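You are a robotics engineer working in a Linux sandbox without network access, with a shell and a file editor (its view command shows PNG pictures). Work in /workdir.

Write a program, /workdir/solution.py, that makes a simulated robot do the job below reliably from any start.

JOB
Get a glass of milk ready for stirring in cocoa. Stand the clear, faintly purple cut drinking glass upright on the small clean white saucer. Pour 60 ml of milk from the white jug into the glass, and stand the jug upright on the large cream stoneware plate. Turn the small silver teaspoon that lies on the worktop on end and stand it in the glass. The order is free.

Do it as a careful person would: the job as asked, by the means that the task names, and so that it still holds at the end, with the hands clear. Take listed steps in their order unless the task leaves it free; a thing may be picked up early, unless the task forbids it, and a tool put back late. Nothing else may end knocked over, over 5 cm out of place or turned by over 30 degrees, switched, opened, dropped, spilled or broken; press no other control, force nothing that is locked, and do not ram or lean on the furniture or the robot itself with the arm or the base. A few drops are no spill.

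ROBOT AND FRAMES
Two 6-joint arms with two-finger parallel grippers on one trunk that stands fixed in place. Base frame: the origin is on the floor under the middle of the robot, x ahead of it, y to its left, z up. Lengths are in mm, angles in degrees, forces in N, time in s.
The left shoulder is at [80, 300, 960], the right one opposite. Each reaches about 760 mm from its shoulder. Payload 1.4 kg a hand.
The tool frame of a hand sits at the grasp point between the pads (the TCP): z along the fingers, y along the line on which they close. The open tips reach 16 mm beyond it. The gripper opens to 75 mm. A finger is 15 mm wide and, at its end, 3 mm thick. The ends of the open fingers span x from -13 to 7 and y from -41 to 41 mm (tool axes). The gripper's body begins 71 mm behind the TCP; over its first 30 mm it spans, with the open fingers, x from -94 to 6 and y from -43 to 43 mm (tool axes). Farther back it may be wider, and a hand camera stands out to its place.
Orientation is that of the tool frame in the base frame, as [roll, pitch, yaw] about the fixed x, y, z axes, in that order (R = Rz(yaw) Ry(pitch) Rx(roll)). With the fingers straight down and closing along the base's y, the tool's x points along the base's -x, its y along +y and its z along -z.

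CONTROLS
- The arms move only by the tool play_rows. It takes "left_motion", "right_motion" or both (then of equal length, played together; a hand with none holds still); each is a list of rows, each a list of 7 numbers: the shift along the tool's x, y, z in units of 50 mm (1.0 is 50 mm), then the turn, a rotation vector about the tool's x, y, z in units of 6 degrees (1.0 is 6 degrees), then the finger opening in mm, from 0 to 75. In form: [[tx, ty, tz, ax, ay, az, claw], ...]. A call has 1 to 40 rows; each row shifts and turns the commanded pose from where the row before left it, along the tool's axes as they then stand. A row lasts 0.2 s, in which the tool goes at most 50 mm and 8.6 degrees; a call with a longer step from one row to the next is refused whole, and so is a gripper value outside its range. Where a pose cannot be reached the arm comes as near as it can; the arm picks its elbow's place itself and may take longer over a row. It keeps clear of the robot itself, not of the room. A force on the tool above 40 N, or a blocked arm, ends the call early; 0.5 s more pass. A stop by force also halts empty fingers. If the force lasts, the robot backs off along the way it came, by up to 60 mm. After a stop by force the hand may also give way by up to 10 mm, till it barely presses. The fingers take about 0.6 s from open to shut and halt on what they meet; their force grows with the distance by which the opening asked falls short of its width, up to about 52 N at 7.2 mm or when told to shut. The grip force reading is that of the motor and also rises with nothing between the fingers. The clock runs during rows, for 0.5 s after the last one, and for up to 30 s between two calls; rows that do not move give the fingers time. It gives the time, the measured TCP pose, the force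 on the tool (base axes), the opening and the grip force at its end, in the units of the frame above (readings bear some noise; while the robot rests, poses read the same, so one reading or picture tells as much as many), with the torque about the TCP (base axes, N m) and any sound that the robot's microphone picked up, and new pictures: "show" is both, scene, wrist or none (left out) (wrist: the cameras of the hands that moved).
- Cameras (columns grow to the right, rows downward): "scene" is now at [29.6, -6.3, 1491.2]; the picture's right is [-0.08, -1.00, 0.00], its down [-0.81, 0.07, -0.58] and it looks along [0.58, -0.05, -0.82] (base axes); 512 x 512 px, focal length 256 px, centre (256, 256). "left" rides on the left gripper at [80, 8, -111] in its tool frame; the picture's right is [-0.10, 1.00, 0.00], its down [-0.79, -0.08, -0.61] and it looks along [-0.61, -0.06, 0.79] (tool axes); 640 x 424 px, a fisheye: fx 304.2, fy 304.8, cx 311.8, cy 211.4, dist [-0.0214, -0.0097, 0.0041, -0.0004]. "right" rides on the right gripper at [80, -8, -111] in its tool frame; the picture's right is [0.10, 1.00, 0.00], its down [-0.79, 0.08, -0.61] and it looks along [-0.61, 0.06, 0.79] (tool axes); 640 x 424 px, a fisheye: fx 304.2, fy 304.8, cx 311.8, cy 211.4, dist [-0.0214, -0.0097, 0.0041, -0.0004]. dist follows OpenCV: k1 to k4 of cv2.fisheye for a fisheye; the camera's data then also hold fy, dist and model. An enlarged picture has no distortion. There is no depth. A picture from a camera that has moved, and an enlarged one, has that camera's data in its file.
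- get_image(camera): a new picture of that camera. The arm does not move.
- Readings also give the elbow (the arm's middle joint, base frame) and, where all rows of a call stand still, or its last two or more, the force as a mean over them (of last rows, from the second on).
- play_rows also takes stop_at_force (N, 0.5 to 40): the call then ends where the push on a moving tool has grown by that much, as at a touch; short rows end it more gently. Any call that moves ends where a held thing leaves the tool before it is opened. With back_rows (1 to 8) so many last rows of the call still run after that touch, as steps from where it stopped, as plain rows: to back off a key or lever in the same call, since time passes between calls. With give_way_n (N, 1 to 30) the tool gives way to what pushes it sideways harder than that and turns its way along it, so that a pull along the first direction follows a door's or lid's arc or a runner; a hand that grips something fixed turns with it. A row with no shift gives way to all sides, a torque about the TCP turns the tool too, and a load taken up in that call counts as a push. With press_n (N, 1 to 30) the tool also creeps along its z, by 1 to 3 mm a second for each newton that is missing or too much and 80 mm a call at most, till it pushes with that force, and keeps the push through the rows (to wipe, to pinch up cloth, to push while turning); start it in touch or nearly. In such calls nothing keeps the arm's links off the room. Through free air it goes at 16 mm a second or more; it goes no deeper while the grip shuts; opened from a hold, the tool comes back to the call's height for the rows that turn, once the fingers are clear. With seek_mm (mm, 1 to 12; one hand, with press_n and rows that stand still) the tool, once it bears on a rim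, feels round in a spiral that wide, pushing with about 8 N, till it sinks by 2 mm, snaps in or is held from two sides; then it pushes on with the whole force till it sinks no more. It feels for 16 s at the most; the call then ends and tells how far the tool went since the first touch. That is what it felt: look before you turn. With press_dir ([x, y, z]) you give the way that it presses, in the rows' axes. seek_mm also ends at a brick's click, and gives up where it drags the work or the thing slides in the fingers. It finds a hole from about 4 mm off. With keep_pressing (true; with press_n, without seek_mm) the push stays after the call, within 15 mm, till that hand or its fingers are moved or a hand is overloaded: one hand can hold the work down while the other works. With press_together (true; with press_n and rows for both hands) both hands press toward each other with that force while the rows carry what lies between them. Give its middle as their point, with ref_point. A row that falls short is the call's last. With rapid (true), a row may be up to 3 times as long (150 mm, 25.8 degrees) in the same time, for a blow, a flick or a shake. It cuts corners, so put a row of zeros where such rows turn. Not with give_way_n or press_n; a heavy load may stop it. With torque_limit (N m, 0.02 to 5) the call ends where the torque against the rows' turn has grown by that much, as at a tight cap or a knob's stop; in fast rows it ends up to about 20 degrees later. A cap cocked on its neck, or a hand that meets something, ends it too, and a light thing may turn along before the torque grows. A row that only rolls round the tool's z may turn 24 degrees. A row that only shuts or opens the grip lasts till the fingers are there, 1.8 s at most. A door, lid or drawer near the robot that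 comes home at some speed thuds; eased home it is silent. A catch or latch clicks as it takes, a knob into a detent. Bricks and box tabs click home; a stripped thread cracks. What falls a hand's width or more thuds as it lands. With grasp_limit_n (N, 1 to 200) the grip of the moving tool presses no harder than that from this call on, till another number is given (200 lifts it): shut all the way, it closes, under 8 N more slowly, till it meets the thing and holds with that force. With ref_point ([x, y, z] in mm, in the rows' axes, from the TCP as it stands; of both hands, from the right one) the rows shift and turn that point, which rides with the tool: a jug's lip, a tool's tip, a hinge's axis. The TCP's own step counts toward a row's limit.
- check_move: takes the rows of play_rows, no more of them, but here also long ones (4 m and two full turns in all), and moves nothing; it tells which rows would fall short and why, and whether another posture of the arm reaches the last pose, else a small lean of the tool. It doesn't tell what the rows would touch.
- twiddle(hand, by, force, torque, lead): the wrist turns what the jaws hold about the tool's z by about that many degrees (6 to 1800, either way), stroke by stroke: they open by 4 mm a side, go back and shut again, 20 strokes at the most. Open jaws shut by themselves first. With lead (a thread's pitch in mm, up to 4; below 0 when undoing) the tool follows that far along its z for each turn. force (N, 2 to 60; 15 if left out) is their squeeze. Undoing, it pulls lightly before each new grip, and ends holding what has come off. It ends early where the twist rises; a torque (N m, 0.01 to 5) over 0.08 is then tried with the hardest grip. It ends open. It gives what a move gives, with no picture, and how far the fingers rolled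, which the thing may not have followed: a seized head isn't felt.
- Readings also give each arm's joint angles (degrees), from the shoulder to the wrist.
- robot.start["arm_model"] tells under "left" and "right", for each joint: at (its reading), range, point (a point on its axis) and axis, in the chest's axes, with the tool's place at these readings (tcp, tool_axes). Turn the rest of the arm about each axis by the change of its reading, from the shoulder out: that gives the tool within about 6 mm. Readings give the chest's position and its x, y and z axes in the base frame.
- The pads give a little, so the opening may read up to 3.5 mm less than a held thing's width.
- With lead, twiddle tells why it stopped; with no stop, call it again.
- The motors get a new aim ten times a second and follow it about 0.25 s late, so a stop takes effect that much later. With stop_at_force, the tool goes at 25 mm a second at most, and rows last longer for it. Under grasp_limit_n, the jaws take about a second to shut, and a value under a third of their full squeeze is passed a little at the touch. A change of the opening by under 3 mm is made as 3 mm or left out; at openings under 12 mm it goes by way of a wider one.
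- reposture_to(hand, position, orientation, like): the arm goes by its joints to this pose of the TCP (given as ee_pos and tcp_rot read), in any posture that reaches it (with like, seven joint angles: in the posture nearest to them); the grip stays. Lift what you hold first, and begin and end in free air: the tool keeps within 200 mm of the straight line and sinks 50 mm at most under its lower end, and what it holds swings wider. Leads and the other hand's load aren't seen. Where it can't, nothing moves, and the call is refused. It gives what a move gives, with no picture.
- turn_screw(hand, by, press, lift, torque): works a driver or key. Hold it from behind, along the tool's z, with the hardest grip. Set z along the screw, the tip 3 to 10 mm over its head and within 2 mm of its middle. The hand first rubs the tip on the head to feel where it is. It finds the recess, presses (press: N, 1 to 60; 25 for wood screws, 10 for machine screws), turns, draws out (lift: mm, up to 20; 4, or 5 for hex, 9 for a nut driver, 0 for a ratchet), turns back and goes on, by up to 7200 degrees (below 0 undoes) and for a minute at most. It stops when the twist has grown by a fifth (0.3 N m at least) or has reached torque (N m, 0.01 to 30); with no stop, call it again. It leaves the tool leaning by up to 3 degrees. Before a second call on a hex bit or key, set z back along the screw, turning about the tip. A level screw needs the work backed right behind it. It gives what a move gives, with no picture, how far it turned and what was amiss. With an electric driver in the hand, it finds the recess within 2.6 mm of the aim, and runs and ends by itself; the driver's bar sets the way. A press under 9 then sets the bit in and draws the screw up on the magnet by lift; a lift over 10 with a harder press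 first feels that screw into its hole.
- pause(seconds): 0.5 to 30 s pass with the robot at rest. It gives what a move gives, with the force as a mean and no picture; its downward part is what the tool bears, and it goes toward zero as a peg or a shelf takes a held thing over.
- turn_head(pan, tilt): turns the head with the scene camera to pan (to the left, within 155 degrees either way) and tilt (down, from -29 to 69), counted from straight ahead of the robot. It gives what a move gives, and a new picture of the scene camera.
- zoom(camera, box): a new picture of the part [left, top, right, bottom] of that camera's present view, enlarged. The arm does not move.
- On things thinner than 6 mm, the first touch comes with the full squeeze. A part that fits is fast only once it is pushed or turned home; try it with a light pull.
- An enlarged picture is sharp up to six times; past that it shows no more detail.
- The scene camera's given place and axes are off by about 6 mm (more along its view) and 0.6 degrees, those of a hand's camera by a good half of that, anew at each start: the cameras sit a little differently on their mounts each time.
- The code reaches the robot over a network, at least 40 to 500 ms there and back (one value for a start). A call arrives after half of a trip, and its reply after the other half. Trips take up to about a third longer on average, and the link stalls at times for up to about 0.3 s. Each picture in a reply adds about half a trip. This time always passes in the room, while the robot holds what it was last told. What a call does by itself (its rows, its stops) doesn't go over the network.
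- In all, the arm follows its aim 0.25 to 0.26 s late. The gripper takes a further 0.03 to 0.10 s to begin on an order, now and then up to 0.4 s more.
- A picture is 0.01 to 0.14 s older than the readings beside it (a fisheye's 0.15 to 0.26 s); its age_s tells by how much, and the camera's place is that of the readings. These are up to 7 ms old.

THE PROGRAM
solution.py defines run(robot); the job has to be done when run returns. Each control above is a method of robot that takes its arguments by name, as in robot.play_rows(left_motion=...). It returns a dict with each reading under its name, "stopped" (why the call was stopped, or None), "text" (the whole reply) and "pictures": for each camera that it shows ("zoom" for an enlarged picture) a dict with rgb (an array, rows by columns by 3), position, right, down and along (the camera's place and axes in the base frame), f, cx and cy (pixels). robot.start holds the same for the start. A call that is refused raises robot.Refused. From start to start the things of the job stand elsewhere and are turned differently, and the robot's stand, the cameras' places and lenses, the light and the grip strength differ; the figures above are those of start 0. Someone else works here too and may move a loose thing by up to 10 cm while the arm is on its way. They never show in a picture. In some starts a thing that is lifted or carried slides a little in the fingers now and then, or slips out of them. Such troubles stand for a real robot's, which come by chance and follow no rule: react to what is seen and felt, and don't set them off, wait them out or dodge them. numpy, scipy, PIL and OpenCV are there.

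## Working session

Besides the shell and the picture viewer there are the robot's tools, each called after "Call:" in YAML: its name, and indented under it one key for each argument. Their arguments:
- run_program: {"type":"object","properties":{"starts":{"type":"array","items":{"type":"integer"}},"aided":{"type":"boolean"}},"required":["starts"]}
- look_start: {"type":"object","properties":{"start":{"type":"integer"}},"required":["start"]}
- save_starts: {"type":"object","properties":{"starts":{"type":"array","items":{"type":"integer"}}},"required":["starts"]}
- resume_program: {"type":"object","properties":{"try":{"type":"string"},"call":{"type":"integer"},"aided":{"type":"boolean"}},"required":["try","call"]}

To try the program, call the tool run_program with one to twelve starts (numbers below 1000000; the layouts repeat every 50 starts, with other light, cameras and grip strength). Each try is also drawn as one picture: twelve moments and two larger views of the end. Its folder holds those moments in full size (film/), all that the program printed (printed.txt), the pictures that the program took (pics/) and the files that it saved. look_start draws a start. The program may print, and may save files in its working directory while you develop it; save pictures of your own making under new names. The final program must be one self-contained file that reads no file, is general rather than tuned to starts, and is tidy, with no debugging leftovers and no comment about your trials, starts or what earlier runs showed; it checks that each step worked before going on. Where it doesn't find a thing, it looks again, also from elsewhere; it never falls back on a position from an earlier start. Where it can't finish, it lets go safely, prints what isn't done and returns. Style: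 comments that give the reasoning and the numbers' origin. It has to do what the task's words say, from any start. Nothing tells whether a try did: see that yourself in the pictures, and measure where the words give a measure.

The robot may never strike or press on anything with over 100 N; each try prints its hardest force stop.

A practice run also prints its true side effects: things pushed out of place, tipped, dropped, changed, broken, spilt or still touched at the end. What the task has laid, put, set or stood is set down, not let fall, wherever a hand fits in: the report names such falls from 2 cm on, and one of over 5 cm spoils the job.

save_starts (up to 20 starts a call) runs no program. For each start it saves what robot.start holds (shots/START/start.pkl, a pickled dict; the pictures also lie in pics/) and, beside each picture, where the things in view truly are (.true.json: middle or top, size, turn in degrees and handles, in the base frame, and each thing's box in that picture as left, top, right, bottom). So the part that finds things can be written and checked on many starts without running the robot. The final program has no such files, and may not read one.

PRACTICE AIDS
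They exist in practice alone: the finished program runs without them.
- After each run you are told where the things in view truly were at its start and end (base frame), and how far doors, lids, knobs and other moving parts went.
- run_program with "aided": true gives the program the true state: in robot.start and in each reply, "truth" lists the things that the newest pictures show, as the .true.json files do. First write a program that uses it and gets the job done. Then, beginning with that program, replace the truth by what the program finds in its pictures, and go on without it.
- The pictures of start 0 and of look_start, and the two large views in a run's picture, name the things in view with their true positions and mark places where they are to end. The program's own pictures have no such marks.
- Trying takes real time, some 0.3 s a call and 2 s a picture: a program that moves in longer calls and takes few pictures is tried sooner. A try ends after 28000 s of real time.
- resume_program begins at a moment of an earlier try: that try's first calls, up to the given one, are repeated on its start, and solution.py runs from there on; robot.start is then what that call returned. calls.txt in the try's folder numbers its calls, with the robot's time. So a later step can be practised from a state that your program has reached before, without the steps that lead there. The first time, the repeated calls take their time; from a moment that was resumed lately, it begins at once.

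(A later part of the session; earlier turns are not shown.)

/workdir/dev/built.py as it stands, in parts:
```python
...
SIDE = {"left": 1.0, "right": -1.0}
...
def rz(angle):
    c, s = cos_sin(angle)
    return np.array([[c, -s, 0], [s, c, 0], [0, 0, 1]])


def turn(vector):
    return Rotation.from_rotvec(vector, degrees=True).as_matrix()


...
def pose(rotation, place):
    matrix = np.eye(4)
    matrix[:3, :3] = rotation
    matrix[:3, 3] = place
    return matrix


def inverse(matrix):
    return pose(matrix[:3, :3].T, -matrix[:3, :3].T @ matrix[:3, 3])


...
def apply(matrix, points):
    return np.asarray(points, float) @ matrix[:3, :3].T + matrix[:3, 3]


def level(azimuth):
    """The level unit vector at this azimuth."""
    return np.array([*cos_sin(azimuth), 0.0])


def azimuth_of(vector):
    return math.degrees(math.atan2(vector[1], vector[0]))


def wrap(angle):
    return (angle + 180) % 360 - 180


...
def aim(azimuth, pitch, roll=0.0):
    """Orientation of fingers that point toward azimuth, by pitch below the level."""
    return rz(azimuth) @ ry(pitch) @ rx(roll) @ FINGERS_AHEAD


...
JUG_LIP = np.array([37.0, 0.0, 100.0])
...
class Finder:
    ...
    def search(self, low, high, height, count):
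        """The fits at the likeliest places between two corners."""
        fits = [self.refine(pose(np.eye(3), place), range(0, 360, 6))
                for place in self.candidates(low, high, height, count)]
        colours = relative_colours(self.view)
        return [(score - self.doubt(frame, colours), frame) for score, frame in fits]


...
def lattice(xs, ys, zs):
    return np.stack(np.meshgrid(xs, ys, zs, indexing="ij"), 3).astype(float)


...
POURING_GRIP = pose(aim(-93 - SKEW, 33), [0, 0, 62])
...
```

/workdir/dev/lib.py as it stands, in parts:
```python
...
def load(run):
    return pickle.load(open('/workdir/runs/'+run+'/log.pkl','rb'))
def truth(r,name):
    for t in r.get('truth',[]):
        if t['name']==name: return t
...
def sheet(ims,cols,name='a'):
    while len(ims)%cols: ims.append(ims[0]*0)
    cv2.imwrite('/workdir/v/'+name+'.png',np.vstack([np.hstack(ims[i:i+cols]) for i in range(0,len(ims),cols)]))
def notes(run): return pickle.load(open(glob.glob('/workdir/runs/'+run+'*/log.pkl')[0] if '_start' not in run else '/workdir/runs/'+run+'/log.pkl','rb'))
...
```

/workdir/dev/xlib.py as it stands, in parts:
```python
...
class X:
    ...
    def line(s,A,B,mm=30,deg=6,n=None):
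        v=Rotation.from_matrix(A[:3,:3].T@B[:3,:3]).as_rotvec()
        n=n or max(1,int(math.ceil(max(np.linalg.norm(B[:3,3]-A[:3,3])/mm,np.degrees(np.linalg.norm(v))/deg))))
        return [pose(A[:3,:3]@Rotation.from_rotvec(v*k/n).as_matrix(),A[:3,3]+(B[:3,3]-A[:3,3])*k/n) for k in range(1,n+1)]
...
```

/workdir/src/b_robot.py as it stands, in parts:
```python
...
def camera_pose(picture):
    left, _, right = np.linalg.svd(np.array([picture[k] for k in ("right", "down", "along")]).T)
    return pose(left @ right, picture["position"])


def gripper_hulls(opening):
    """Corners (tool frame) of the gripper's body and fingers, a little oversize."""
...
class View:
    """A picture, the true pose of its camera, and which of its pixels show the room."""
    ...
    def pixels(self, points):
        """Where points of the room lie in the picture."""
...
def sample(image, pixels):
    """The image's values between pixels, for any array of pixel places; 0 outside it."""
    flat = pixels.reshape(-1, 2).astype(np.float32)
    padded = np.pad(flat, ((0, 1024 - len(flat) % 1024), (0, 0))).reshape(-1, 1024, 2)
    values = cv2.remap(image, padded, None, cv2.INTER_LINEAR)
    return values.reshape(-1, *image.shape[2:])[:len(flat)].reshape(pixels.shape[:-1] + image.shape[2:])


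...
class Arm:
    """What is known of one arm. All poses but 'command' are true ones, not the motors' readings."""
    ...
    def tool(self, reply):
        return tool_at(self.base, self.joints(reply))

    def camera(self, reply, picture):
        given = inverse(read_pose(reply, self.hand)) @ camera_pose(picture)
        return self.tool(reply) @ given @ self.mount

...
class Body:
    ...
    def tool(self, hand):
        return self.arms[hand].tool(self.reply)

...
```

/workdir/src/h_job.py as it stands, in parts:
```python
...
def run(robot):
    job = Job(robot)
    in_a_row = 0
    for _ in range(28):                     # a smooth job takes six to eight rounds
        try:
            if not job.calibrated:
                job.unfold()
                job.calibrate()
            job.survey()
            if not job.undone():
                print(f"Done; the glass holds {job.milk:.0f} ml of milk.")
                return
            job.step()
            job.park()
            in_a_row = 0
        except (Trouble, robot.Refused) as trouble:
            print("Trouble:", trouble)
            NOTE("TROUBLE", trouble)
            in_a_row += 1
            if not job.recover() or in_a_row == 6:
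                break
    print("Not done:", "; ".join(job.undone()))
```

```bash
cd /workdir; sed -i 's/NOTE("TROUBLE", trouble)/NOTE("TROUBLE", str(trouble)[:90])/' src/h_job.py; ls runs/023_start3 runs/023_start3/film; grep -v " find \| wall " runs/023_start3/notes.txt | sed -n 1,110p | cut -c1-130
```

```text
runs/023_start3:
calls.txt
film
film.png
log.pkl
notes.txt
pics
printed.txt
solution.py

runs/023_start3/film:
00_0s.png
01_19s.png
02_43s.png
03_75s.png
04_108s.png
05_141s.png
06_184s.png
07_218s.png
08_273s.png
09_339s.png
10_401s.png
11_484s.png
23 t64 cal (array([-0. , -0.2,  0. , -0.9, -0.9, -3.5]), array([ 57.8, 304.8, 962.9])) (array([-0. , -0.1,  0. ,  2.7, -1.1, -0.4]
26 t64 == put_on jug right 5.9 [ 524. -324.  908.]
28 t91 confirm jug 0.65 [492. -64. 901.] err [ 1.7 -2.6  0.5] 1 moved [ 1.  -5.1] rival 0.65
30 t93 confirm jug 0.61 [493. -61. 899.] err [ 2.6  0.1 -1.2] -0 moved [-0.8 -0. ] rival 0.61
34 t99 at grip jug right [1.  0.8 3.4] 0.5 w 75.0
35 t100 gripped 60.9 93.0
36 t102 leg 60.9 [ 0.2  0.7 -2.2]
37 t104 leg 60.9 [ 0.2 -0.2 -4.5]
37 t104 bear 4.5 3.60
39 t106 leg 60.9 [1.6 1.4 0.8]
40 t108 leg 60.9 [-0.4 -0.2 -1.8]
41 t110 leg 60.7 [-1.1 -0.4  1.9]
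42 t112 leg 60.7 [-0.3 -0.5  0.2]
43 t113 leg 60.7 [-0.4  0.4  0.1]
44 t113 confirm plate 0.86 [ 525. -326.  899.] err [-5.   3.5 -0.7]  moved [ 1.  -2.2] rival 0.86
46 t116 at set jug right [-1.4 -0.4  1.1] 0.5 w 60.7
53 t125 == shift glass left 2.1 [484.  88. 900.]
55 t141 confirm glass 0.64 [586. 216. 899.] err [-1.2  0.6 -1.2]  moved [-0.5  0.3] rival 0.64
57 t144 confirm glass 0.55 [585. 218. 898.] err [-1.8  2.6 -1.9]  moved [-0.6  2. ] rival 0.55
59 t147 at grip glass left [ 0.1  0.9 -0.1] 0.2 w 75.0
60 t148 gripped 67.2 91.0
61 t150 leg 67.2 [ 0.3  0.1 -5.7]
61 t150 bear 5.7 3.15
63 t153 leg 67.2 [ 1.7 -0.3 -0.2]
64 t154 leg 67.2 [ 2.5 -1.9  1.3]
65 t155 leg 67.2 [ 2.7 -1.8  2.3]
68 t159 at set glass left [0.6 0.5 1.7] 0.8 w 67.2
75 t168 == pour jug right 0.0 [558.  -7. 925.]
79 t187 confirm jug 0.56 [ 519. -319.  908.] err [-1.9  0.  -0.3] 1 moved [ 1.8 -2.7] rival 0.56
81 t190 confirm jug 0.45 [ 518. -321.  908.] err [-2.1 -2.2  0. ] 1 moved [ 1.9 -2.6] rival 0.45
86 t196 at grip jug right [ 0.3  1.8 -1.2] 0.6 w 74.5
87 t198 gripped 69.3 62.0
88 t198 confirm glass 0.73 [484.  90. 901.] err [-1.7  1.5  1. ]  moved [-1.1 -0.5] rival 0.73
89 t200 leg 69.3 [-1.5  0.3 -5.5]
89 t200 bear 5.5 3.69
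91 t203 leg 69.3 [-0.2  0.8  2.7]
92 t204 leg 69.3 [-0.2  0.5  1. ]
93 t206 leg 69.3 [-0.3  1.   3. ]
94 t208 leg 69.3 [0.  1.9 5.3]
97 t210 confirm glass 0.72 [485.  90. 900.] err [-1.   1.7 -0.2]  moved [-0.2 -0. ] rival 0.72
99 t210 milk 0.0
108 t224 milk 0.0
111 t229 milk 0.0
114 t234 milk 0.0
117 t238 milk 0.0
120 t243 milk 0.0
123 t248 milk 0.0
126 t253 milk 0.0
129 t258 milk 21.1
132 t263 milk 32.6
135 t268 milk 41.1
138 t273 milk 50.3
141 t278 milk 52.5
144 t282 milk 54.8
147 t287 milk 56.6
150 t291 milk 58.5
153 t296 milk 57.4
156 t300 milk 58.1
159 t305 milk 62.5
161 t311 milk 59.6
162 t312 leg 68.9 [ 3.5  2.8 11.1]
163 t314 leg 67.6 [4.  1.6 3.9]
164 t316 leg 67.6 [5.8 1.2 7.3]
165 t318 leg 67.6 [2.1 1.4 1.1]
166 t320 leg 67.6 [3.7 0.5 4.6]
167 t321 leg 67.6 [2.9 0.2 5.5]
170 t323 confirm plate 0.84 [ 524. -326.  900.] err [-6.   3.7  0.4]  moved [-0.5 -1.6] rival 0.84
172 t326 at set jug right [0.7 0.3 3.7] 0.7 w 67.6
181 t340 == shift spoon left 5.5 [432. 348. 900.]
183 t354 confirm spoon 0.46 [399. 335. 900.] err [1.6 0.7 0. ] -0 moved [-2.  -1.7] rival 0.46
185 t358 at grip spoon left [-1.1 -2.2  0.1] 0.2 w 31.9
186 t360 gripped 5.5 18.0
187 t362 leg 5.5 [-1.1 -0.  -2.5]
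188 t364 leg 5.5 [ 0.3 -0.2 -2.6]
189 t365 leg 5.5 [-0.4 -0.5 -2.3]
190 t367 leg 5.5 [ 0.9 -0.5 -1.8]
191 t368 leg 5.5 [-0.   0.  -2.2]
194 t372 at set spoon left [-0.9  0.3 -0.7] 0.2 w 5.5
201 t382 == stand_spoon spoon left 0.7 [486.  85. 932.]
203 t399 confirm spoon 0.46 [430. 349. 901.] err [ 1.2 -1.4  3.9] 0 TILT 13 moved [-1.5 -4.3] rival 0.46
208 t406 at grip spoon left [ 2.8 -1.6 -2.6] 0.6 w 32.5
209 t408 gripped 7.8 18.0
215 t418 confirm glass 0.43 [478.  88. 899.] err [-7.5 -0.  -1.3]  moved [-1.4 -1. ] rival 0.43
224 t431 == put_on glass left 4.1 [665.  10. 906.]
226 t450 confirm glass 0.49 [482.  90. 907.] err [-4.5  2.2  7.1]  moved [-0.2  0.9] rival 0.49
228 t452 confirm glass 0.40 [485.  92. 906.] err [-1.2  3.7  5.9]  moved [1.3 1.5] rival 0.40
231 t456 at grip glass left [-0.2 -0.6  0.6] 0.2 w 75.0
232 t458 gripped 67.2 91.0
233 t460 leg 67.2 [-1.   0.8 -7.8]
233 t460 bear 7.8 3.30
235 t462 leg 67.2 [ 0.5 -0.   5.4]
236 t464 leg 67.2 [-0.3  1.7  5.1]
237 t466 leg 67.2 [-1.6 -0.6  5.7]
241 t469 confirm saucer 0.53 [670.  10. 899.] err [-1.4  1.4 -1.5]  moved [ 4.6 -0. ] rival 0.53
243 t472 at set glass left [ 1.5 -2.6 -2.9] 0.7 w 67.2
250 t482 end real 1847 cpu 116
```

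View /workdir/runs/023_start3/film.png

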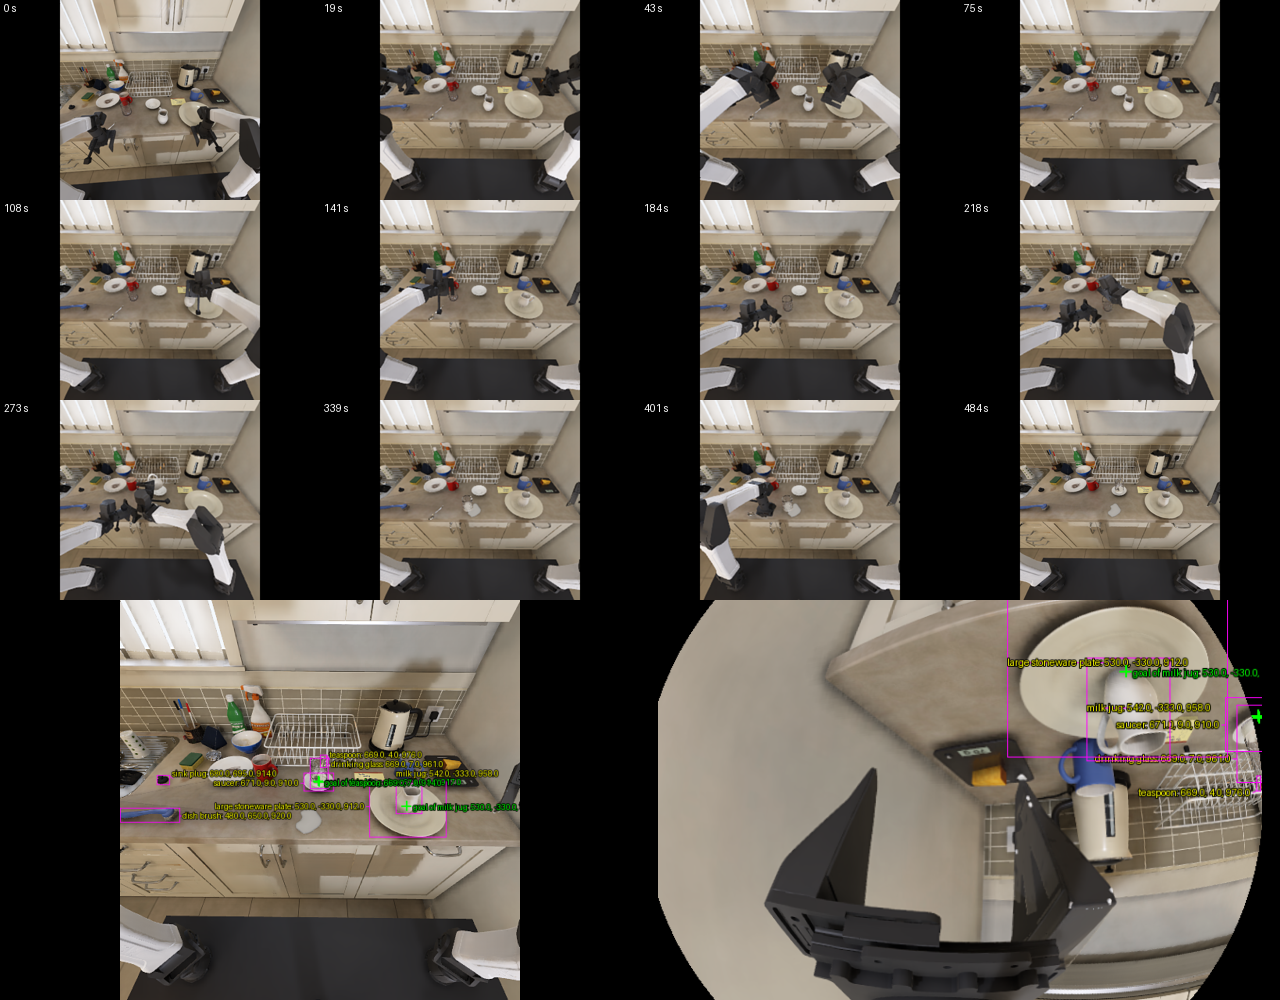

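```bash
cd /workdir; ls runs/023_start3/pics | sed -n 25,75p | tr '\n' ' '; cat dev/t24.py; cd dev; python - <<'E'
from lib import *
L,N=notes('023_start3')
for i in range(86,162):
    n,k,r=L[i]
    t=truth(r,'milk jug')
    if t and n!='pause': print(i,n,{a:b for a,b in t.items() if a in('centre','yaw','tilt','foot_top_z')})
print(t)
E
```

```text
016_left.json 016_left.png 016_right.json 016_right.png 018_left.json 018_left.png 018_right.json 018_right.png 020_left.json 020_left.png 020_right.json 020_right.png 021_left.json 021_left.png 021_right.json 021_right.png 023_left.json 023_left.png 023_right.json 023_right.png 024_left.json 024_left.png 024_right.json 024_right.png 026_left.json 026_left.png 026_right.json 026_right.png 028_left.json 028_left.png 028_right.json 028_right.png 029_left.json 029_left.png 029_right.json 029_right.png 033_zoom.json 033_zoom.png 035_zoom.json 035_zoom.png 036_zoom.json 036_zoom.png 039_right.json 039_right.png 041_right.json 041_right.png 058_zoom.json 058_zoom.png 067_zoom.json 067_zoom.png 068_zoom.json from lib import *
for run in sys.argv[1:]:
    L,N=notes(run);W=[(i,a[0]) for i,kind,a,k in N if kind=='wall'];M=[a[0] for i,kind,a,k in N if kind=='milk']
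    if not W: continue
    r=L[W[0][0]-2][2] if 'right_gripper_force' in L[W[0][0]-2][2] else L[W[0][0]-3][2]
    print(run,'force',r.get('right_gripper_force'),'width',r.get('right_grip_width'),' '.join('%.0f:%s'%(t,m) for (i,t),m in zip(W,M) if float(m)>0))
    o=[]
    for i in range(W[0][0]-8,min(len(L),W[-1][0]+9)):
        t=truth(L[i][2],'milk jug')
        if t: o.append('%d:%.0f(%s)'%(i,t['tilt'],dict(W).get(i,'')))
    print('   tilt',' '.join(o))
86 play_rows {'centre': [524.0, -339.0, 958.0], 'yaw': -88.0, 'tilt': 0, 'foot_top_z': [908.0, 1008.0]}
87 play_rows {'centre': [526.0, -340.0, 958.0], 'yaw': -86.0, 'tilt': 2, 'foot_top_z': [906.0, 1011.0]}
88 zoom {'centre': [526.0, -340.0, 958.0], 'yaw': -86.0, 'tilt': 2, 'foot_top_z': [906.0, 1011.0]}
89 play_rows {'centre': [523.0, -341.0, 981.0], 'yaw': -86.0, 'tilt': 3, 'foot_top_z': [927.0, 1034.0]}
90 play_rows {'centre': [525.0, -341.0, 986.0], 'yaw': -86.0, 'tilt': 3, 'foot_top_z': [933.0, 1039.0]}
91 play_rows {'centre': [537.0, -261.0, 991.0], 'yaw': -76.0, 'tilt': 2, 'foot_top_z': [938.0, 1044.0]}
92 play_rows {'centre': [550.0, -180.0, 990.0], 'yaw': -66.0, 'tilt': 2, 'foot_top_z': [937.0, 1042.0]}
93 play_rows {'centre': [563.0, -98.0, 976.0], 'yaw': -56.0, 'tilt': 2, 'foot_top_z': [924.0, 1028.0]}
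94 play_rows {'centre': [575.0, -15.0, 992.0], 'yaw': -46.0, 'tilt': 2, 'foot_top_z': [940.0, 1044.0]}
95 play_rows {'centre': [573.0, -14.0, 988.0], 'yaw': -45.0, 'tilt': 2, 'foot_top_z': [935.0, 1040.0]}
96 play_rows {'centre': [573.0, -15.0, 987.0], 'yaw': -45.0, 'tilt': 2, 'foot_top_z': [935.0, 1039.0]}
97 zoom {'centre': [573.0, -15.0, 987.0], 'yaw': -45.0, 'tilt': 2, 'foot_top_z': [935.0, 1039.0]}
98 get_image {'centre': [573.0, -15.0, 987.0], 'yaw': -45.0, 'tilt': 2, 'foot_top_z': [935.0, 1039.0]}
99 zoom {'centre': [573.0, -15.0, 987.0], 'yaw': -45.0, 'tilt': 2, 'foot_top_z': [935.0, 1039.0]}
100 play_rows {'centre': [560.0, 6.0, 1034.0], 'yaw': -46.0, 'tilt': 18, 'foot_top_z': [966.0, 1102.0]}
101 play_rows {'centre': [543.0, 27.0, 1054.0], 'yaw': -45.0, 'tilt': 33, 'foot_top_z': [977.0, 1131.0]}
102 play_rows {'centre': [545.0, 28.0, 1055.0], 'yaw': -45.0, 'tilt': 33, 'foot_top_z': [978.0, 1131.0]}
103 play_rows {'centre': [545.0, 28.0, 1055.0], 'yaw': -45.0, 'tilt': 33, 'foot_top_z': [978.0, 1132.0]}
104 play_rows {'centre': [545.0, 29.0, 1054.0], 'yaw': -45.0, 'tilt': 33, 'foot_top_z': [978.0, 1131.0]}
105 play_rows {'centre': [544.0, 26.0, 1057.0], 'yaw': -44.0, 'tilt': 38, 'foot_top_z': [978.0, 1136.0]}
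106 play_rows {'centre': [543.0, 24.0, 1060.0], 'yaw': -43.0, 'tilt': 42, 'foot_top_z': [980.0, 1140.0]}
108 zoom {'centre': [543.0, 25.0, 1060.0], 'yaw': -43.0, 'tilt': 42, 'foot_top_z': [980.0, 1140.0]}
109 play_rows {'centre': [543.0, 25.0, 1064.0], 'yaw': -42.0, 'tilt': 46, 'foot_top_z': [984.0, 1145.0]}
111 zoom {'centre': [543.0, 25.0, 1063.0], 'yaw': -42.0, 'tilt': 46, 'foot_top_z': [982.0, 1144.0]}
112 play_rows {'centre': [543.0, 25.0, 1069.0], 'yaw': -41.0, 'tilt': 50, 'foot_top_z': [988.0, 1150.0]}
114 zoom {'centre': [543.0, 25.0, 1068.0], 'yaw': -41.0, 'tilt': 50, 'foot_top_z': [987.0, 1150.0]}
115 play_rows {'centre': [543.0, 27.0, 1073.0], 'yaw': -40.0, 'tilt': 54, 'foot_top_z': [992.0, 1154.0]}
117 zoom {'centre': [543.0, 27.0, 1073.0], 'yaw': -40.0, 'tilt': 54, 'foot_top_z': [992.0, 1153.0]}
118 play_rows {'centre': [542.0, 28.0, 1078.0], 'yaw': -38.0, 'tilt': 58, 'foot_top_z': [997.0, 1158.0]}
120 zoom {'centre': [542.0, 28.0, 1076.0], 'yaw': -38.0, 'tilt': 58, 'foot_top_z': [996.0, 1157.0]}
121 play_rows {'centre': [542.0, 29.0, 1081.0], 'yaw': -36.0, 'tilt': 62, 'foot_top_z': [1002.0, 1161.0]}
123 zoom {'centre': [542.0, 30.0, 1081.0], 'yaw': -36.0, 'tilt': 62, 'foot_top_z': [1001.0, 1160.0]}
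124 play_rows {'centre': [540.0, 31.0, 1087.0], 'yaw': -34.0, 'tilt': 66, 'foot_top_z': [1009.0, 1165.0]}
126 zoom {'centre': [540.0, 31.0, 1087.0], 'yaw': -34.0, 'tilt': 66, 'foot_top_z': [1008.0, 1165.0]}
127 play_rows {'centre': [539.0, 32.0, 1092.0], 'yaw': -30.0, 'tilt': 70, 'foot_top_z': [1016.0, 1169.0]}
129 zoom {'centre': [539.0, 33.0, 1092.0], 'yaw': -30.0, 'tilt': 70, 'foot_top_z': [1015.0, 1169.0]}
130 play_rows {'centre': [537.0, 35.0, 1099.0], 'yaw': -26.0, 'tilt': 74, 'foot_top_z': [1024.0, 1173.0]}
132 zoom {'centre': [537.0, 35.0, 1099.0], 'yaw': -26.0, 'tilt': 74, 'foot_top_z': [1024.0, 1173.0]}
133 play_rows {'centre': [535.0, 37.0, 1103.0], 'yaw': -21.0, 'tilt': 78, 'foot_top_z': [1031.0, 1175.0]}
135 zoom {'centre': [535.0, 37.0, 1103.0], 'yaw': -21.0, 'tilt': 78, 'foot_top_z': [1031.0, 1175.0]}
136 play_rows {'centre': [535.0, 38.0, 1110.0], 'yaw': -12.0, 'tilt': 81, 'foot_top_z': [1040.0, 1179.0]}
138 zoom {'centre': [534.0, 38.0, 1109.0], 'yaw': -12.0, 'tilt': 81, 'foot_top_z': [1039.0, 1179.0]}
139 play_rows {'centre': [533.0, 40.0, 1112.0], 'yaw': -5.0, 'tilt': 83, 'foot_top_z': [1044.0, 1180.0]}
141 zoom {'centre': [532.0, 40.0, 1111.0], 'yaw': -5.0, 'tilt': 83, 'foot_top_z': [1043.0, 1180.0]}
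142 play_rows {'centre': [532.0, 41.0, 1112.0], 'yaw': 0.0, 'tilt': 85, 'foot_top_z': [1045.0, 1179.0]}
144 zoom {'centre': [532.0, 41.0, 1112.0], 'yaw': 0.0, 'tilt': 85, 'foot_top_z': [1045.0, 1179.0]}
145 play_rows {'centre': [531.0, 42.0, 1114.0], 'yaw': 6.0, 'tilt': 86, 'foot_top_z': [1048.0, 1180.0]}
147 zoom {'centre': [531.0, 42.0, 1113.0], 'yaw': 6.0, 'tilt': 86, 'foot_top_z': [1047.0, 1180.0]}
148 play_rows {'centre': [531.0, 43.0, 1115.0], 'yaw': 12.0, 'tilt': 87, 'foot_top_z': [1049.0, 1180.0]}
150 zoom {'centre': [531.0, 43.0, 1114.0], 'yaw': 12.0, 'tilt': 87, 'foot_top_z': [1049.0, 1180.0]}
151 play_rows {'centre': [530.0, 43.0, 1117.0], 'yaw': 13.0, 'tilt': 87, 'foot_top_z': [1052.0, 1182.0]}
153 zoom {'centre': [530.0, 43.0, 1117.0], 'yaw': 14.0, 'tilt': 87, 'foot_top_z': [1052.0, 1181.0]}
154 play_rows {'centre': [530.0, 44.0, 1115.0], 'yaw': 19.0, 'tilt': 88, 'foot_top_z': [1051.0, 1180.0]}
156 zoom {'centre': [530.0, 44.0, 1115.0], 'yaw': 19.0, 'tilt': 88, 'foot_top_z': [1051.0, 1179.0]}
157 play_rows {'centre': [530.0, 44.0, 1113.0], 'yaw': 22.0, 'tilt': 88, 'foot_top_z': [1049.0, 1177.0]}
159 zoom {'centre': [529.0, 44.0, 1113.0], 'yaw': 22.0, 'tilt': 88, 'foot_top_z': [1049.0, 1177.0]}
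160 play_rows {'centre': [577.0, -12.0, 990.0], 'yaw': -45.0, 'tilt': 2, 'foot_top_z': [938.0, 1043.0]}
161 zoom {'centre': [576.0, -12.0, 990.0], 'yaw': -45.0, 'tilt': 2, 'foot_top_z': [937.0, 1042.0]}
{'name': 'milk jug', 'centre': [576.0, -12.0, 990.0], 'size': [115.0, 75.0, 100.0], 'yaw': -45.0, 'tilt': 2, 'foot_top_z': [937.0, 1042.0], 'handles': [[614.0, -50.0, 1002.0]]}
```

View /workdir/runs/023_start3/film/08_273s.png

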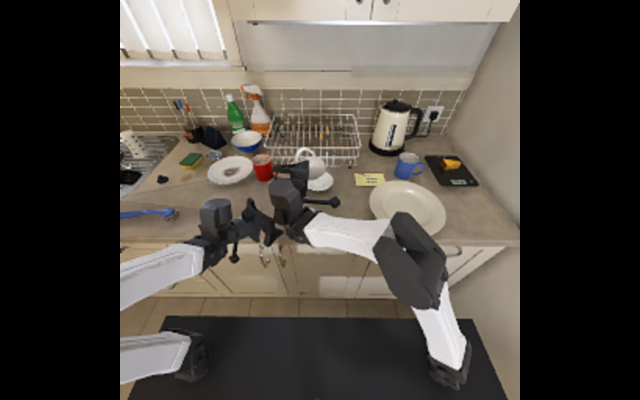

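```bash
cd /workdir; ls runs/023_start3/pics | grep png | sed -n 28,80p | tr '\n' ' '; cd dev; cat > t32.py <<'E'
from lib import *
from scipy.optimize import least_squares
def true_jug(t,F0):
    def res(v):
        R=turn(v)@F0[:3,:3]
        return np.r_[R@[-54,0,12]-(np.array(t['handles'][0])-t['centre']),np.degrees(np.arccos(R[2,2]))-t['tilt'],np.hypot(*R[:2,0])*wrap(azimuth_of(-R[:,0])-t['yaw']),v*.01]
    R=turn(least_squares(res,np.zeros(3)).x)@F0[:3,:3]
    return pose(R,np.array(t['centre'])-R@[-20,0,50])
if __name__=='__main__':
    L,N=notes(sys.argv[1])
    arm=Arm('right',L[0][2]); arm.offset,arm.bend,arm.mount,arm.base=[k for i,kind,a,k in N if kind=='cal'][-1]['right']; arm.load=3.3; arm.load_at=np.zeros(3)
    g=None
    for i,(n,k,r) in enumerate(L[:int(sys.argv[3])]):
        g=truth(r,'drinking glass') or g; t=truth(r,'milk jug')
        if 'right_ee_pos' in r: T=arm.tool(r)
        if t and n=='zoom' and i>=int(sys.argv[2]):
            B=T@inverse(POURING_GRIP); F=true_jug(t,B); G=np.r_[g['centre'][:2],900]; az=azimuth_of(B[:3,2]); M=rz(-az)
            print(i,'tilt %.0f/%d'%(np.degrees(np.arccos(B[2,2])),t['tilt']),'lip',M@(apply(F,JUG_LIP)-G),'believed',M@(apply(B,JUG_LIP)-G),'tipaz %.0f'%wrap(azimuth_of(F[:3,2])-az),'skew %.0f'%azimuth_of(-F[2,:2]))
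E
python t32.py 023_start3 100 161
```

```text
028_right.png 029_left.png 029_right.png 033_zoom.png 035_zoom.png 036_zoom.png 039_right.png 041_right.png 058_zoom.png 067_zoom.png 068_zoom.png 069_zoom.png 072_left.png 074_left.png 093_zoom.png 094_zoom.png 095_zoom.png 100_right.png 102_right.png 110_zoom.png 120_zoom.png 121_left.png 122_zoom.png 132_zoom.png 135_zoom.png 139_zoom.png 142_zoom.png 146_zoom.png 149_zoom.png 152_zoom.png 156_zoom.png 159_zoom.png 162_zoom.png 166_zoom.png 169_zoom.png 172_zoom.png 175_zoom.png 179_zoom.png 182_zoom.png 185_zoom.png 189_zoom.png 191_zoom.png 201_zoom.png 211_zoom.png 212_zoom.png 213_zoom.png 215_left.png 233_zoom.png 234_zoom.png 235_zoom.png 237_left.png 250_zoom.png 258_zoom.png 108 tilt 44/42 lip [ -8.97  -1.81 158.93] believed [-10.77   1.25 155.44] tipaz 2 skew -9
111 tilt 48/46 lip [ -9.34  -1.22 156.5 ] believed [-10.49   1.78 152.97] tipaz 3 skew -9
114 tilt 52/50 lip [ -9.68  -2.94 156.47] believed [-11.31   1.15 152.72] tipaz -0 skew -11
117 tilt 56/54 lip [ -9.16  -2.84 156.41] believed [-11.01   0.68 151.57] tipaz 2 skew -9
120 tilt 60/58 lip [ -9.43  -1.65 153.8 ] believed [-10.54   0.77 151.02] tipaz 3 skew -9
123 tilt 64/62 lip [ -9.12  -3.63 154.43] believed [-10.82   0.33 150.02] tipaz 2 skew -9
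126 tilt 68/66 lip [ -9.05  -3.65 155.55] believed [-11.22   0.45 150.97] tipaz 1 skew -10
129 tilt 72/70 lip [ -9.2   -3.61 155.92] believed [-11.03   0.7  151.91] tipaz 1 skew -9
132 tilt 76/74 lip [ -9.55  -2.78 157.81] believed [-10.67   0.41 153.61] tipaz 2 skew -9
135 tilt 80/78 lip [ -9.22  -4.47 157.81] believed [-10.88  -0.21 153.55] tipaz 0 skew -9
138 tilt 83/81 lip [-10.23  -4.41 160.74] believed [-12.23  -0.46 156.06] tipaz -0 skew -9
141 tilt 85/83 lip [ -9.25  -3.64 160.71] believed [-11.57   0.56 156.48] tipaz -1 skew -9
144 tilt 87/85 lip [ -9.95  -5.51 159.82] believed [-11.4   -0.18 155.7 ] tipaz -0 skew -8
147 tilt 88/86 lip [ -9.59  -4.78 159.84] believed [-10.96  -0.52 155.92] tipaz -1 skew -9
150 tilt 89/87 lip [ -9.35  -5.56 160.21] believed [-11.14  -0.04 156.12] tipaz -1 skew -9
153 tilt 89/87 lip [ -9.59  -1.6  162.99] believed [-11.13  -0.35 157.62] tipaz 2 skew -9
156 tilt 90/88 lip [ -9.53  -2.07 160.27] believed [-11.1   -0.77 155.56] tipaz 2 skew -10
159 tilt 91/88 lip [ -8.98   0.37 158.63] believed [-10.97   0.21 153.44] tipaz 2 skew -11
```

```bash
cd /workdir/dev; python - <<'E'
from lib import *
ims=[cv2.resize(cv2.imread('../runs/023_start3/pics/%d_zoom.png'%i),(300,300)) for i in (146,149,152,156,159,162,166,169,172,175,189,191)]
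sheet(ims,4)
E
for s in 0 5 8 17 24 29 19; do echo $s $(grep -m1 -n "== pour" ../runs/023_start$s/notes.txt | cut -d: -f2) $(grep " milk \| TROUBLE" ../runs/023_start$s/notes.txt | awk '{printf "%s ",$4}' | cut -c1-200); done; ls ../runs/022*
```

```text
0 81 t179 == pour jug right 0.0 [ 469. -293. 925.] 0.0 0.0 0.0 0.0 0.0 0.0 0.0 0.0 0.0 0.0 0.0 34.0 0.0 0.0 0.0 30.7 the 0.0 0.0 0.0 0.0 0.0 0.0 0.0 0.0 0.0 0.0 0.0 31.5 0.0 31.1 31.1 0.0 the 0.0 0.0 0.0 0.0 0.0 0.0 0.0 0.0 0.0 0.0 0.0 0.0 0.0 0.0 0.0
5 78 t200 == pour jug right 0.0 [ 483. -224. 925.] 0.0 0.0 0.0 0.0 0.0 0.0 0.0 0.0 0.0 0.0 0.0 0.0 0.0 0.0 0.0 0.0 the 0.0 0.0 0.0 0.0 0.0 0.0 0.0 0.0 0.0 0.0 0.0 0.0 0.0 0.0 0.0 0.0 the 0.0 0.0 0.0 0.0 0.0 0.0 0.0 0.0 0.0 0.0 0.0 0.0 0.0 0.0 0.0 0.0
8 81 t189 == pour jug right 0.0 [ 587. -179. 925.] the 0.0 0.0 0.0 0.0 0.0 0.0 0.0 0.0 0.0 0.0 0.0 0.0 0.0 0.0 0.0 0.0 the 0.0 0.0 0.0 0.0 0.0 0.0 0.0 0.0 0.0 0.0 0.0 0.0 0.0 0.0 0.0 0.0 the 0.0 0.0 0.0 0.0 0.0 0.0 0.0 0.0 0.0 0.0 0.0 0.0 0.0 0.0 0.0
17 117 t231 == pour jug right 0.0 [ 483. -226. 925.] the the the 0.0 0.0 0.0 0.0 0.0 0.0 0.0 0.0 0.0 0.0 0.0 0.0 0.0 0.0 0.0 0.0 the 0.0 0.0 0.0 0.0 0.0 0.0 0.0 0.0 0.0 0.0 0.0 0.0 0.0 0.0 0.0 0.0 the no no no no
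24 97 t207 == pour jug right 0.0 [ 548. -336. 925.] the 0.0 0.0 0.0 0.0 0.0 0.0 0.0 0.0 0.0 0.0 0.0 0.0 0.0 0.0 0.0 0.0 the the the the the the
29 104 t216 == pour jug right 0.0 [ 493. -153. 925.] 0.0 0.0 0.0 0.0 0.0 0.0 0.0 0.0 0.0 20.4 24.4 23.3 22.9 23.3 23.3 23.3 the 22.9 22.9 22.9 22.6 22.6 22.9 22.6 22.6 22.9 22.6 22.6 22.9 22.6 22.6 22.6 22.6 the 22.6 22.6 22.9 22.9 22.9 22.6 22.6 22.6 2
19 106 t211 == pour jug right 0.0 [ 602. -208. 925.] the the 0.0 0.0 0.0 0.0 0.0 0.0 0.0 0.0 27.8 37.7 41.8 48.1 45.5 44.8 44.8 45.1 45.1 44.8 the 44.0 44.0 44.4 44.0 44.0 44.0 44.4 44.4 44.0 44.0 44.0 44.4 44.4 44.0 44.0 44.4 44.0 44.0 44.4 44.4 44.4 t
calls.txt
dump.png
film
film.png
log.pkl
notes.txt
pics
printed.txt
solution.py
```

View /workdir/v/a.png

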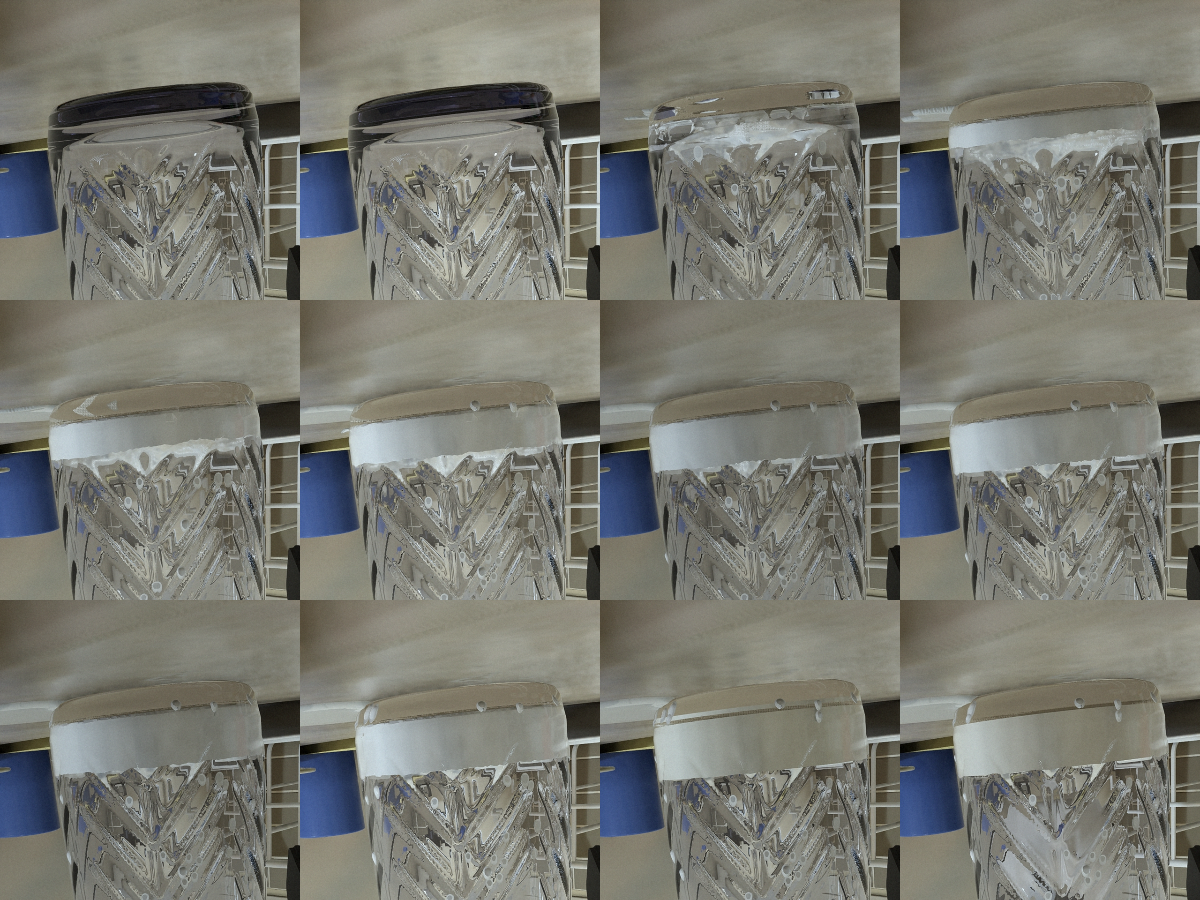

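```bash
cd /workdir/dev; cat > t33.py <<'E'
from lib import *
import json,re,os
ims=[]
for s in (3,0,5,8,29,19):
    d='../runs/023_start%d/'%s; T=open(d+'notes.txt').read().split('\n')
    ip=[i for i,l in enumerate(T) if ' milk ' in l][0]
    g=[l for l in T[:ip] if 'confirm glass' in l][-1]; g=np.array([float(x) for x in re.search(r'\[(.*?)\]',g).group(1).split()])
    j=[l for l in T[:ip] if '== pour' in l][-1]; j=np.array([float(x) for x in re.search(r'\[(.*?)\]',j).group(1).split()])
    fs=sorted(glob.glob(d+'pics/*zoom.json'),key=lambda f:int(os.path.basename(f).split('_')[0])); C=[json.load(open(f)) for f in fs]
    if s==3: print(C[0])
    left=[i for i,c in enumerate(C) if c['position'][2]<1200][0]
    k=[i for i in range(left,len(C)) if C[i]['position'][2]>1200][1:5]
    P=g+lattice(np.arange(100,-100,-.5),np.arange(100,-100,-.5),[0])[:,:,0]; im=np.zeros((400,400,3),np.uint8)
    for i in k:
        c=dict(C[i],rgb=cv2.imread(fs[i][:-4]+'png')); c.setdefault('f',c.get('focal'))
        v=View(c,camera_pose(c)); o=sample(c['rgb'],v.pixels(P)); m=o.any(2)&~im.any(2); im[m]=o[m]
    cv2.circle(im,(200,200),65,(0,255,0),1); a=azimuth_of(g-j)-3.6; cv2.line(im,(200,200),(int(200+120*level(a)[1]),int(200+120*level(a)[0])),(0,0,255),1)
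    cv2.putText(im,str(s),(5,20),0,.7,(0,0,0),2); ims.append(im)
sheet(ims,3)
E
python t33.py
```

```text
{'position': [36.7, 0.0, 1500.5], 'right': [0.001, -1.0, 0.0], 'down': [-0.743, -0.0007, -0.6693], 'along': [0.6693, 0.0007, -0.743], 'f': 721.5, 'cx': 687.4, 'cy': 362.1, 'age_s': 0.035}
```

View /workdir/v/a.png

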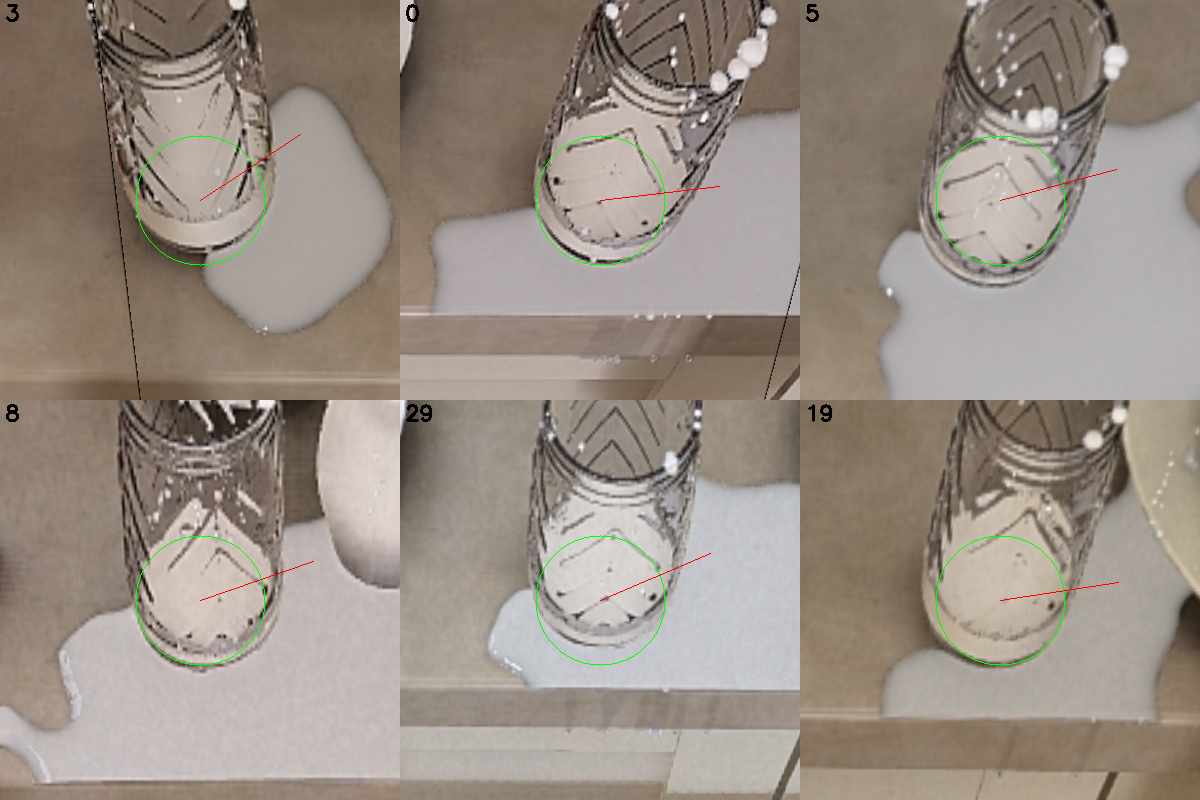

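```bash
cd /workdir/dev; ls ../runs/020_start0 ../runs/021_start0| tr '\n' ' '; cat ../runs/020_start0/printed.txt | cut -c1-170 | tail -18; python - <<'E'
from lib import *
import os
ims=[cv2.imread(f) for f in ['../runs/020_start0/%s.png'%n for n in ('b67_right','b71_right','b67_left','b71_left')] if os.path.exists(f)]
sheet(ims,2)
E
```

```text
../runs/020_start0: b0_left.png b0_right.png b1_left.png b1_right.png b2_left.png b2_right.png b55_left.png b55_right.png b63_left.png b63_right.png b67_left.png b67_right.png b71_left.png b71_right.png b74_left.png b74_right.png calls.txt film film.png h0_left.png h0_right.png hx_left.png hx_right.png log.pkl notes.txt pics printed.txt solution.py  ../runs/021_start0: calls.txt film film.png log.pkl notes.txt pics printed.txt solution.py 108.53948949682506
h0 w 7.4 52.2 true (array([ 532.9, -428.6,  908. ]), 46.0, 0) believed [ 529.3 -421.5  909.1] 35.76879071436176 0.19233224825945688
the move was stopped: stopped in row 5 (right hand): the held thing left the tool; the commanded pose is now the measured one
hx w 0.0 40.2 true (array([ 533.2, -446.7,  908. ]), 75.0, 0) believed [ 543.7 -423.2  957.1] 35.82590074457262 3.8834806023584205
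b0 w 68.1 51.5 true (array([ 541.1, -451.1,  907. ]), 84.0, 1) believed [ 529.7 -446.2  908.7] 78.92891498761145 0.2863064374351108
b1 w 68.1 51.6 true (array([ 479.9, -269.7,  960. ]), 114.0, 3) believed [ 470.1 -272.7  965.8] -251.24346572252395 0.7497454381332177
b55 w 68.1 51.7 true (array([ 465.6, -236.3,  989. ]), 118.0, 55) believed [ 473.  -283.  1025.8] -251.44622158095362 55.08944657731669
b63 w 68.1 52.0 true (array([ 464.7, -234.9,  996. ]), 121.0, 63) believed [ 474.5 -285.3 1034.5] -251.5052007614792 62.785636493683775
0.0
b67 w 68.1 51.7 true (array([ 464.4, -232. , 1000. ]), 122.0, 67) believed [ 475.  -285.3 1039.4] -251.55321246878867 67.0745572227804
0.0
b71 w 67.9 51.6 true (array([ 462.8, -231.4, 1007. ]), 124.0, 71) believed [ 475.2 -286.6 1046.5] -251.4752292593294 71.06030098527195
43.290000000000035
b74 w 67.9 51.3 true (array([ 462., -230., 1013.]), 127.0, 74) believed [ 476.3 -285.7 1053.4] -251.4669571668849 74.23419500609828
56.61000000000005
b2 w 67.9 51.7 true (array([ 478.9, -267.7,  927. ]), 114.0, 3) believed [ 468.6 -271.7  933. ] -251.20037990717768 0.9972925028836571
54.76000000000005
```

View /workdir/v/a.png

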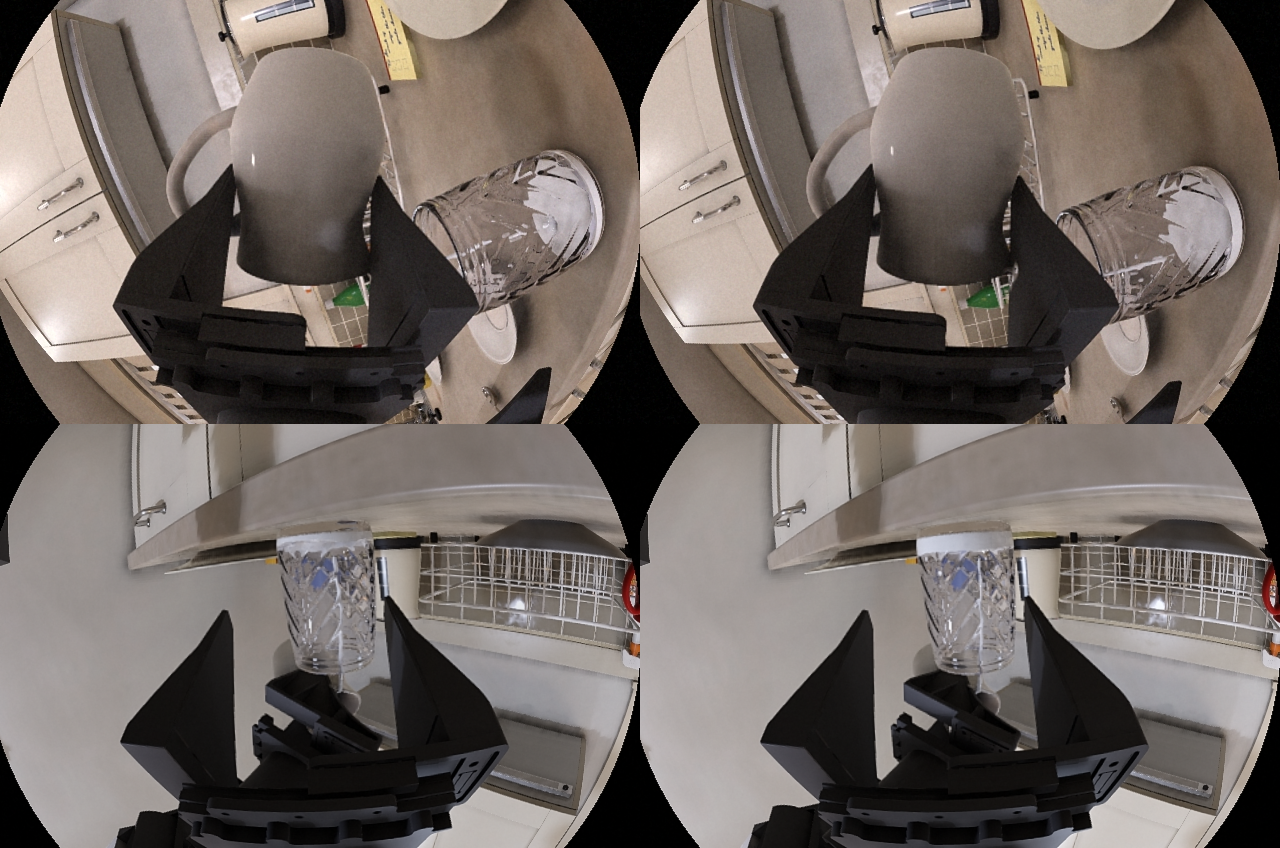

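```bash
cd /workdir/dev; ls ../runs/020_start0/pics | grep png | tr '\n' ' '; cat > t34.py <<'E'
from lib import *
import json
L0,N0=notes('019_start0'); cal=[k for i,kind,a,k in N0 if kind=='cal'][-1]
L,N=notes('020_start0')
arms={h:Arm(h,L[0][2]) for h in SIDE}
for h,a in arms.items(): a.offset,a.bend,a.mount,a.base=cal[h]
arms['right'].load=3.3
fs=sorted(glob.glob('../runs/020_start0/pics/*_left.png')); ims=[]; k=0
for i,(n,kw,r) in enumerate(L):
    if 'right_ee_pos' in r and n!='get_image': last=r
    if n=='get_image' and kw['camera']=='left':
        f=fs[k];k+=1; c=json.load(open(f[:-3]+'json')); c['rgb']=cv2.imread(f); c.setdefault('model','fisheye')
        v=View(c,arms['left'].camera(last,c)); T=arms['right'].tool(last)
        F=T@inverse(pose(aim(-93,33),[0,0,61])); tilt=np.degrees(np.arccos(F[2,2])); 
        if last['right_grip_width']<60 or last['right_grip_width']>72 or F[2,3]<930: continue
        print(f,tilt)
        p=v.pixels(T[:3,3]); x0,y0=int(p[0])-45,int(p[1])-55; im=cv2.resize(c['rgb'][y0:y0+120,x0:x0+160],None,fx=4,fy=4,interpolation=cv2.INTER_CUBIC)
        im=(255*(im/255.)**.5).astype(np.uint8)
        for hull in gripper_hulls(68):
            q=(v.pixels(apply(T,hull))-[x0,y0]+.5)*4; cv2.polylines(im,[cv2.convexHull(q.astype(np.int32))],True,(0,255,0),1)
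        q=(v.pixels(apply(F,JUG_LIP))-[x0,y0]+.5)*4; cv2.circle(im,tuple(q.astype(int).tolist()),3,(0,0,255),-1)
        ims.append(cv2.resize(im,(640,480))[::-1,::-1])
sheet(ims[:4],2)
E
python t34.py
```

```text
089_scene.png 092_zoom.png 093_zoom.png 094_zoom.png 101_right.png 103_right.png 108_left.png 109_right.png 111_left.png 112_right.png 120_zoom.png 121_zoom.png 122_zoom.png 129_right.png 131_right.png 135_left.png 136_right.png 141_left.png 142_right.png 144_left.png 145_right.png 146_left.png 148_left.png 149_right.png 152_zoom.png 154_left.png 155_right.png 157_zoom.png 159_left.png 160_right.png 162_zoom.png 164_left.png 165_right.png 168_zoom.png 170_left.png 171_right.png 172_zoom.png ../runs/020_start0/pics/141_left.png 0.8062420955138812
../runs/020_start0/pics/144_left.png 55.09515331648741
../runs/020_start0/pics/146_left.png 55.09515331648741
../runs/020_start0/pics/148_left.png 62.79428714651714
../runs/020_start0/pics/154_left.png 67.08497724160291
../runs/020_start0/pics/159_left.png 71.07192697722849
../runs/020_start0/pics/164_left.png 74.24683508042986
../runs/020_start0/pics/170_left.png 1.0523833556223627
```

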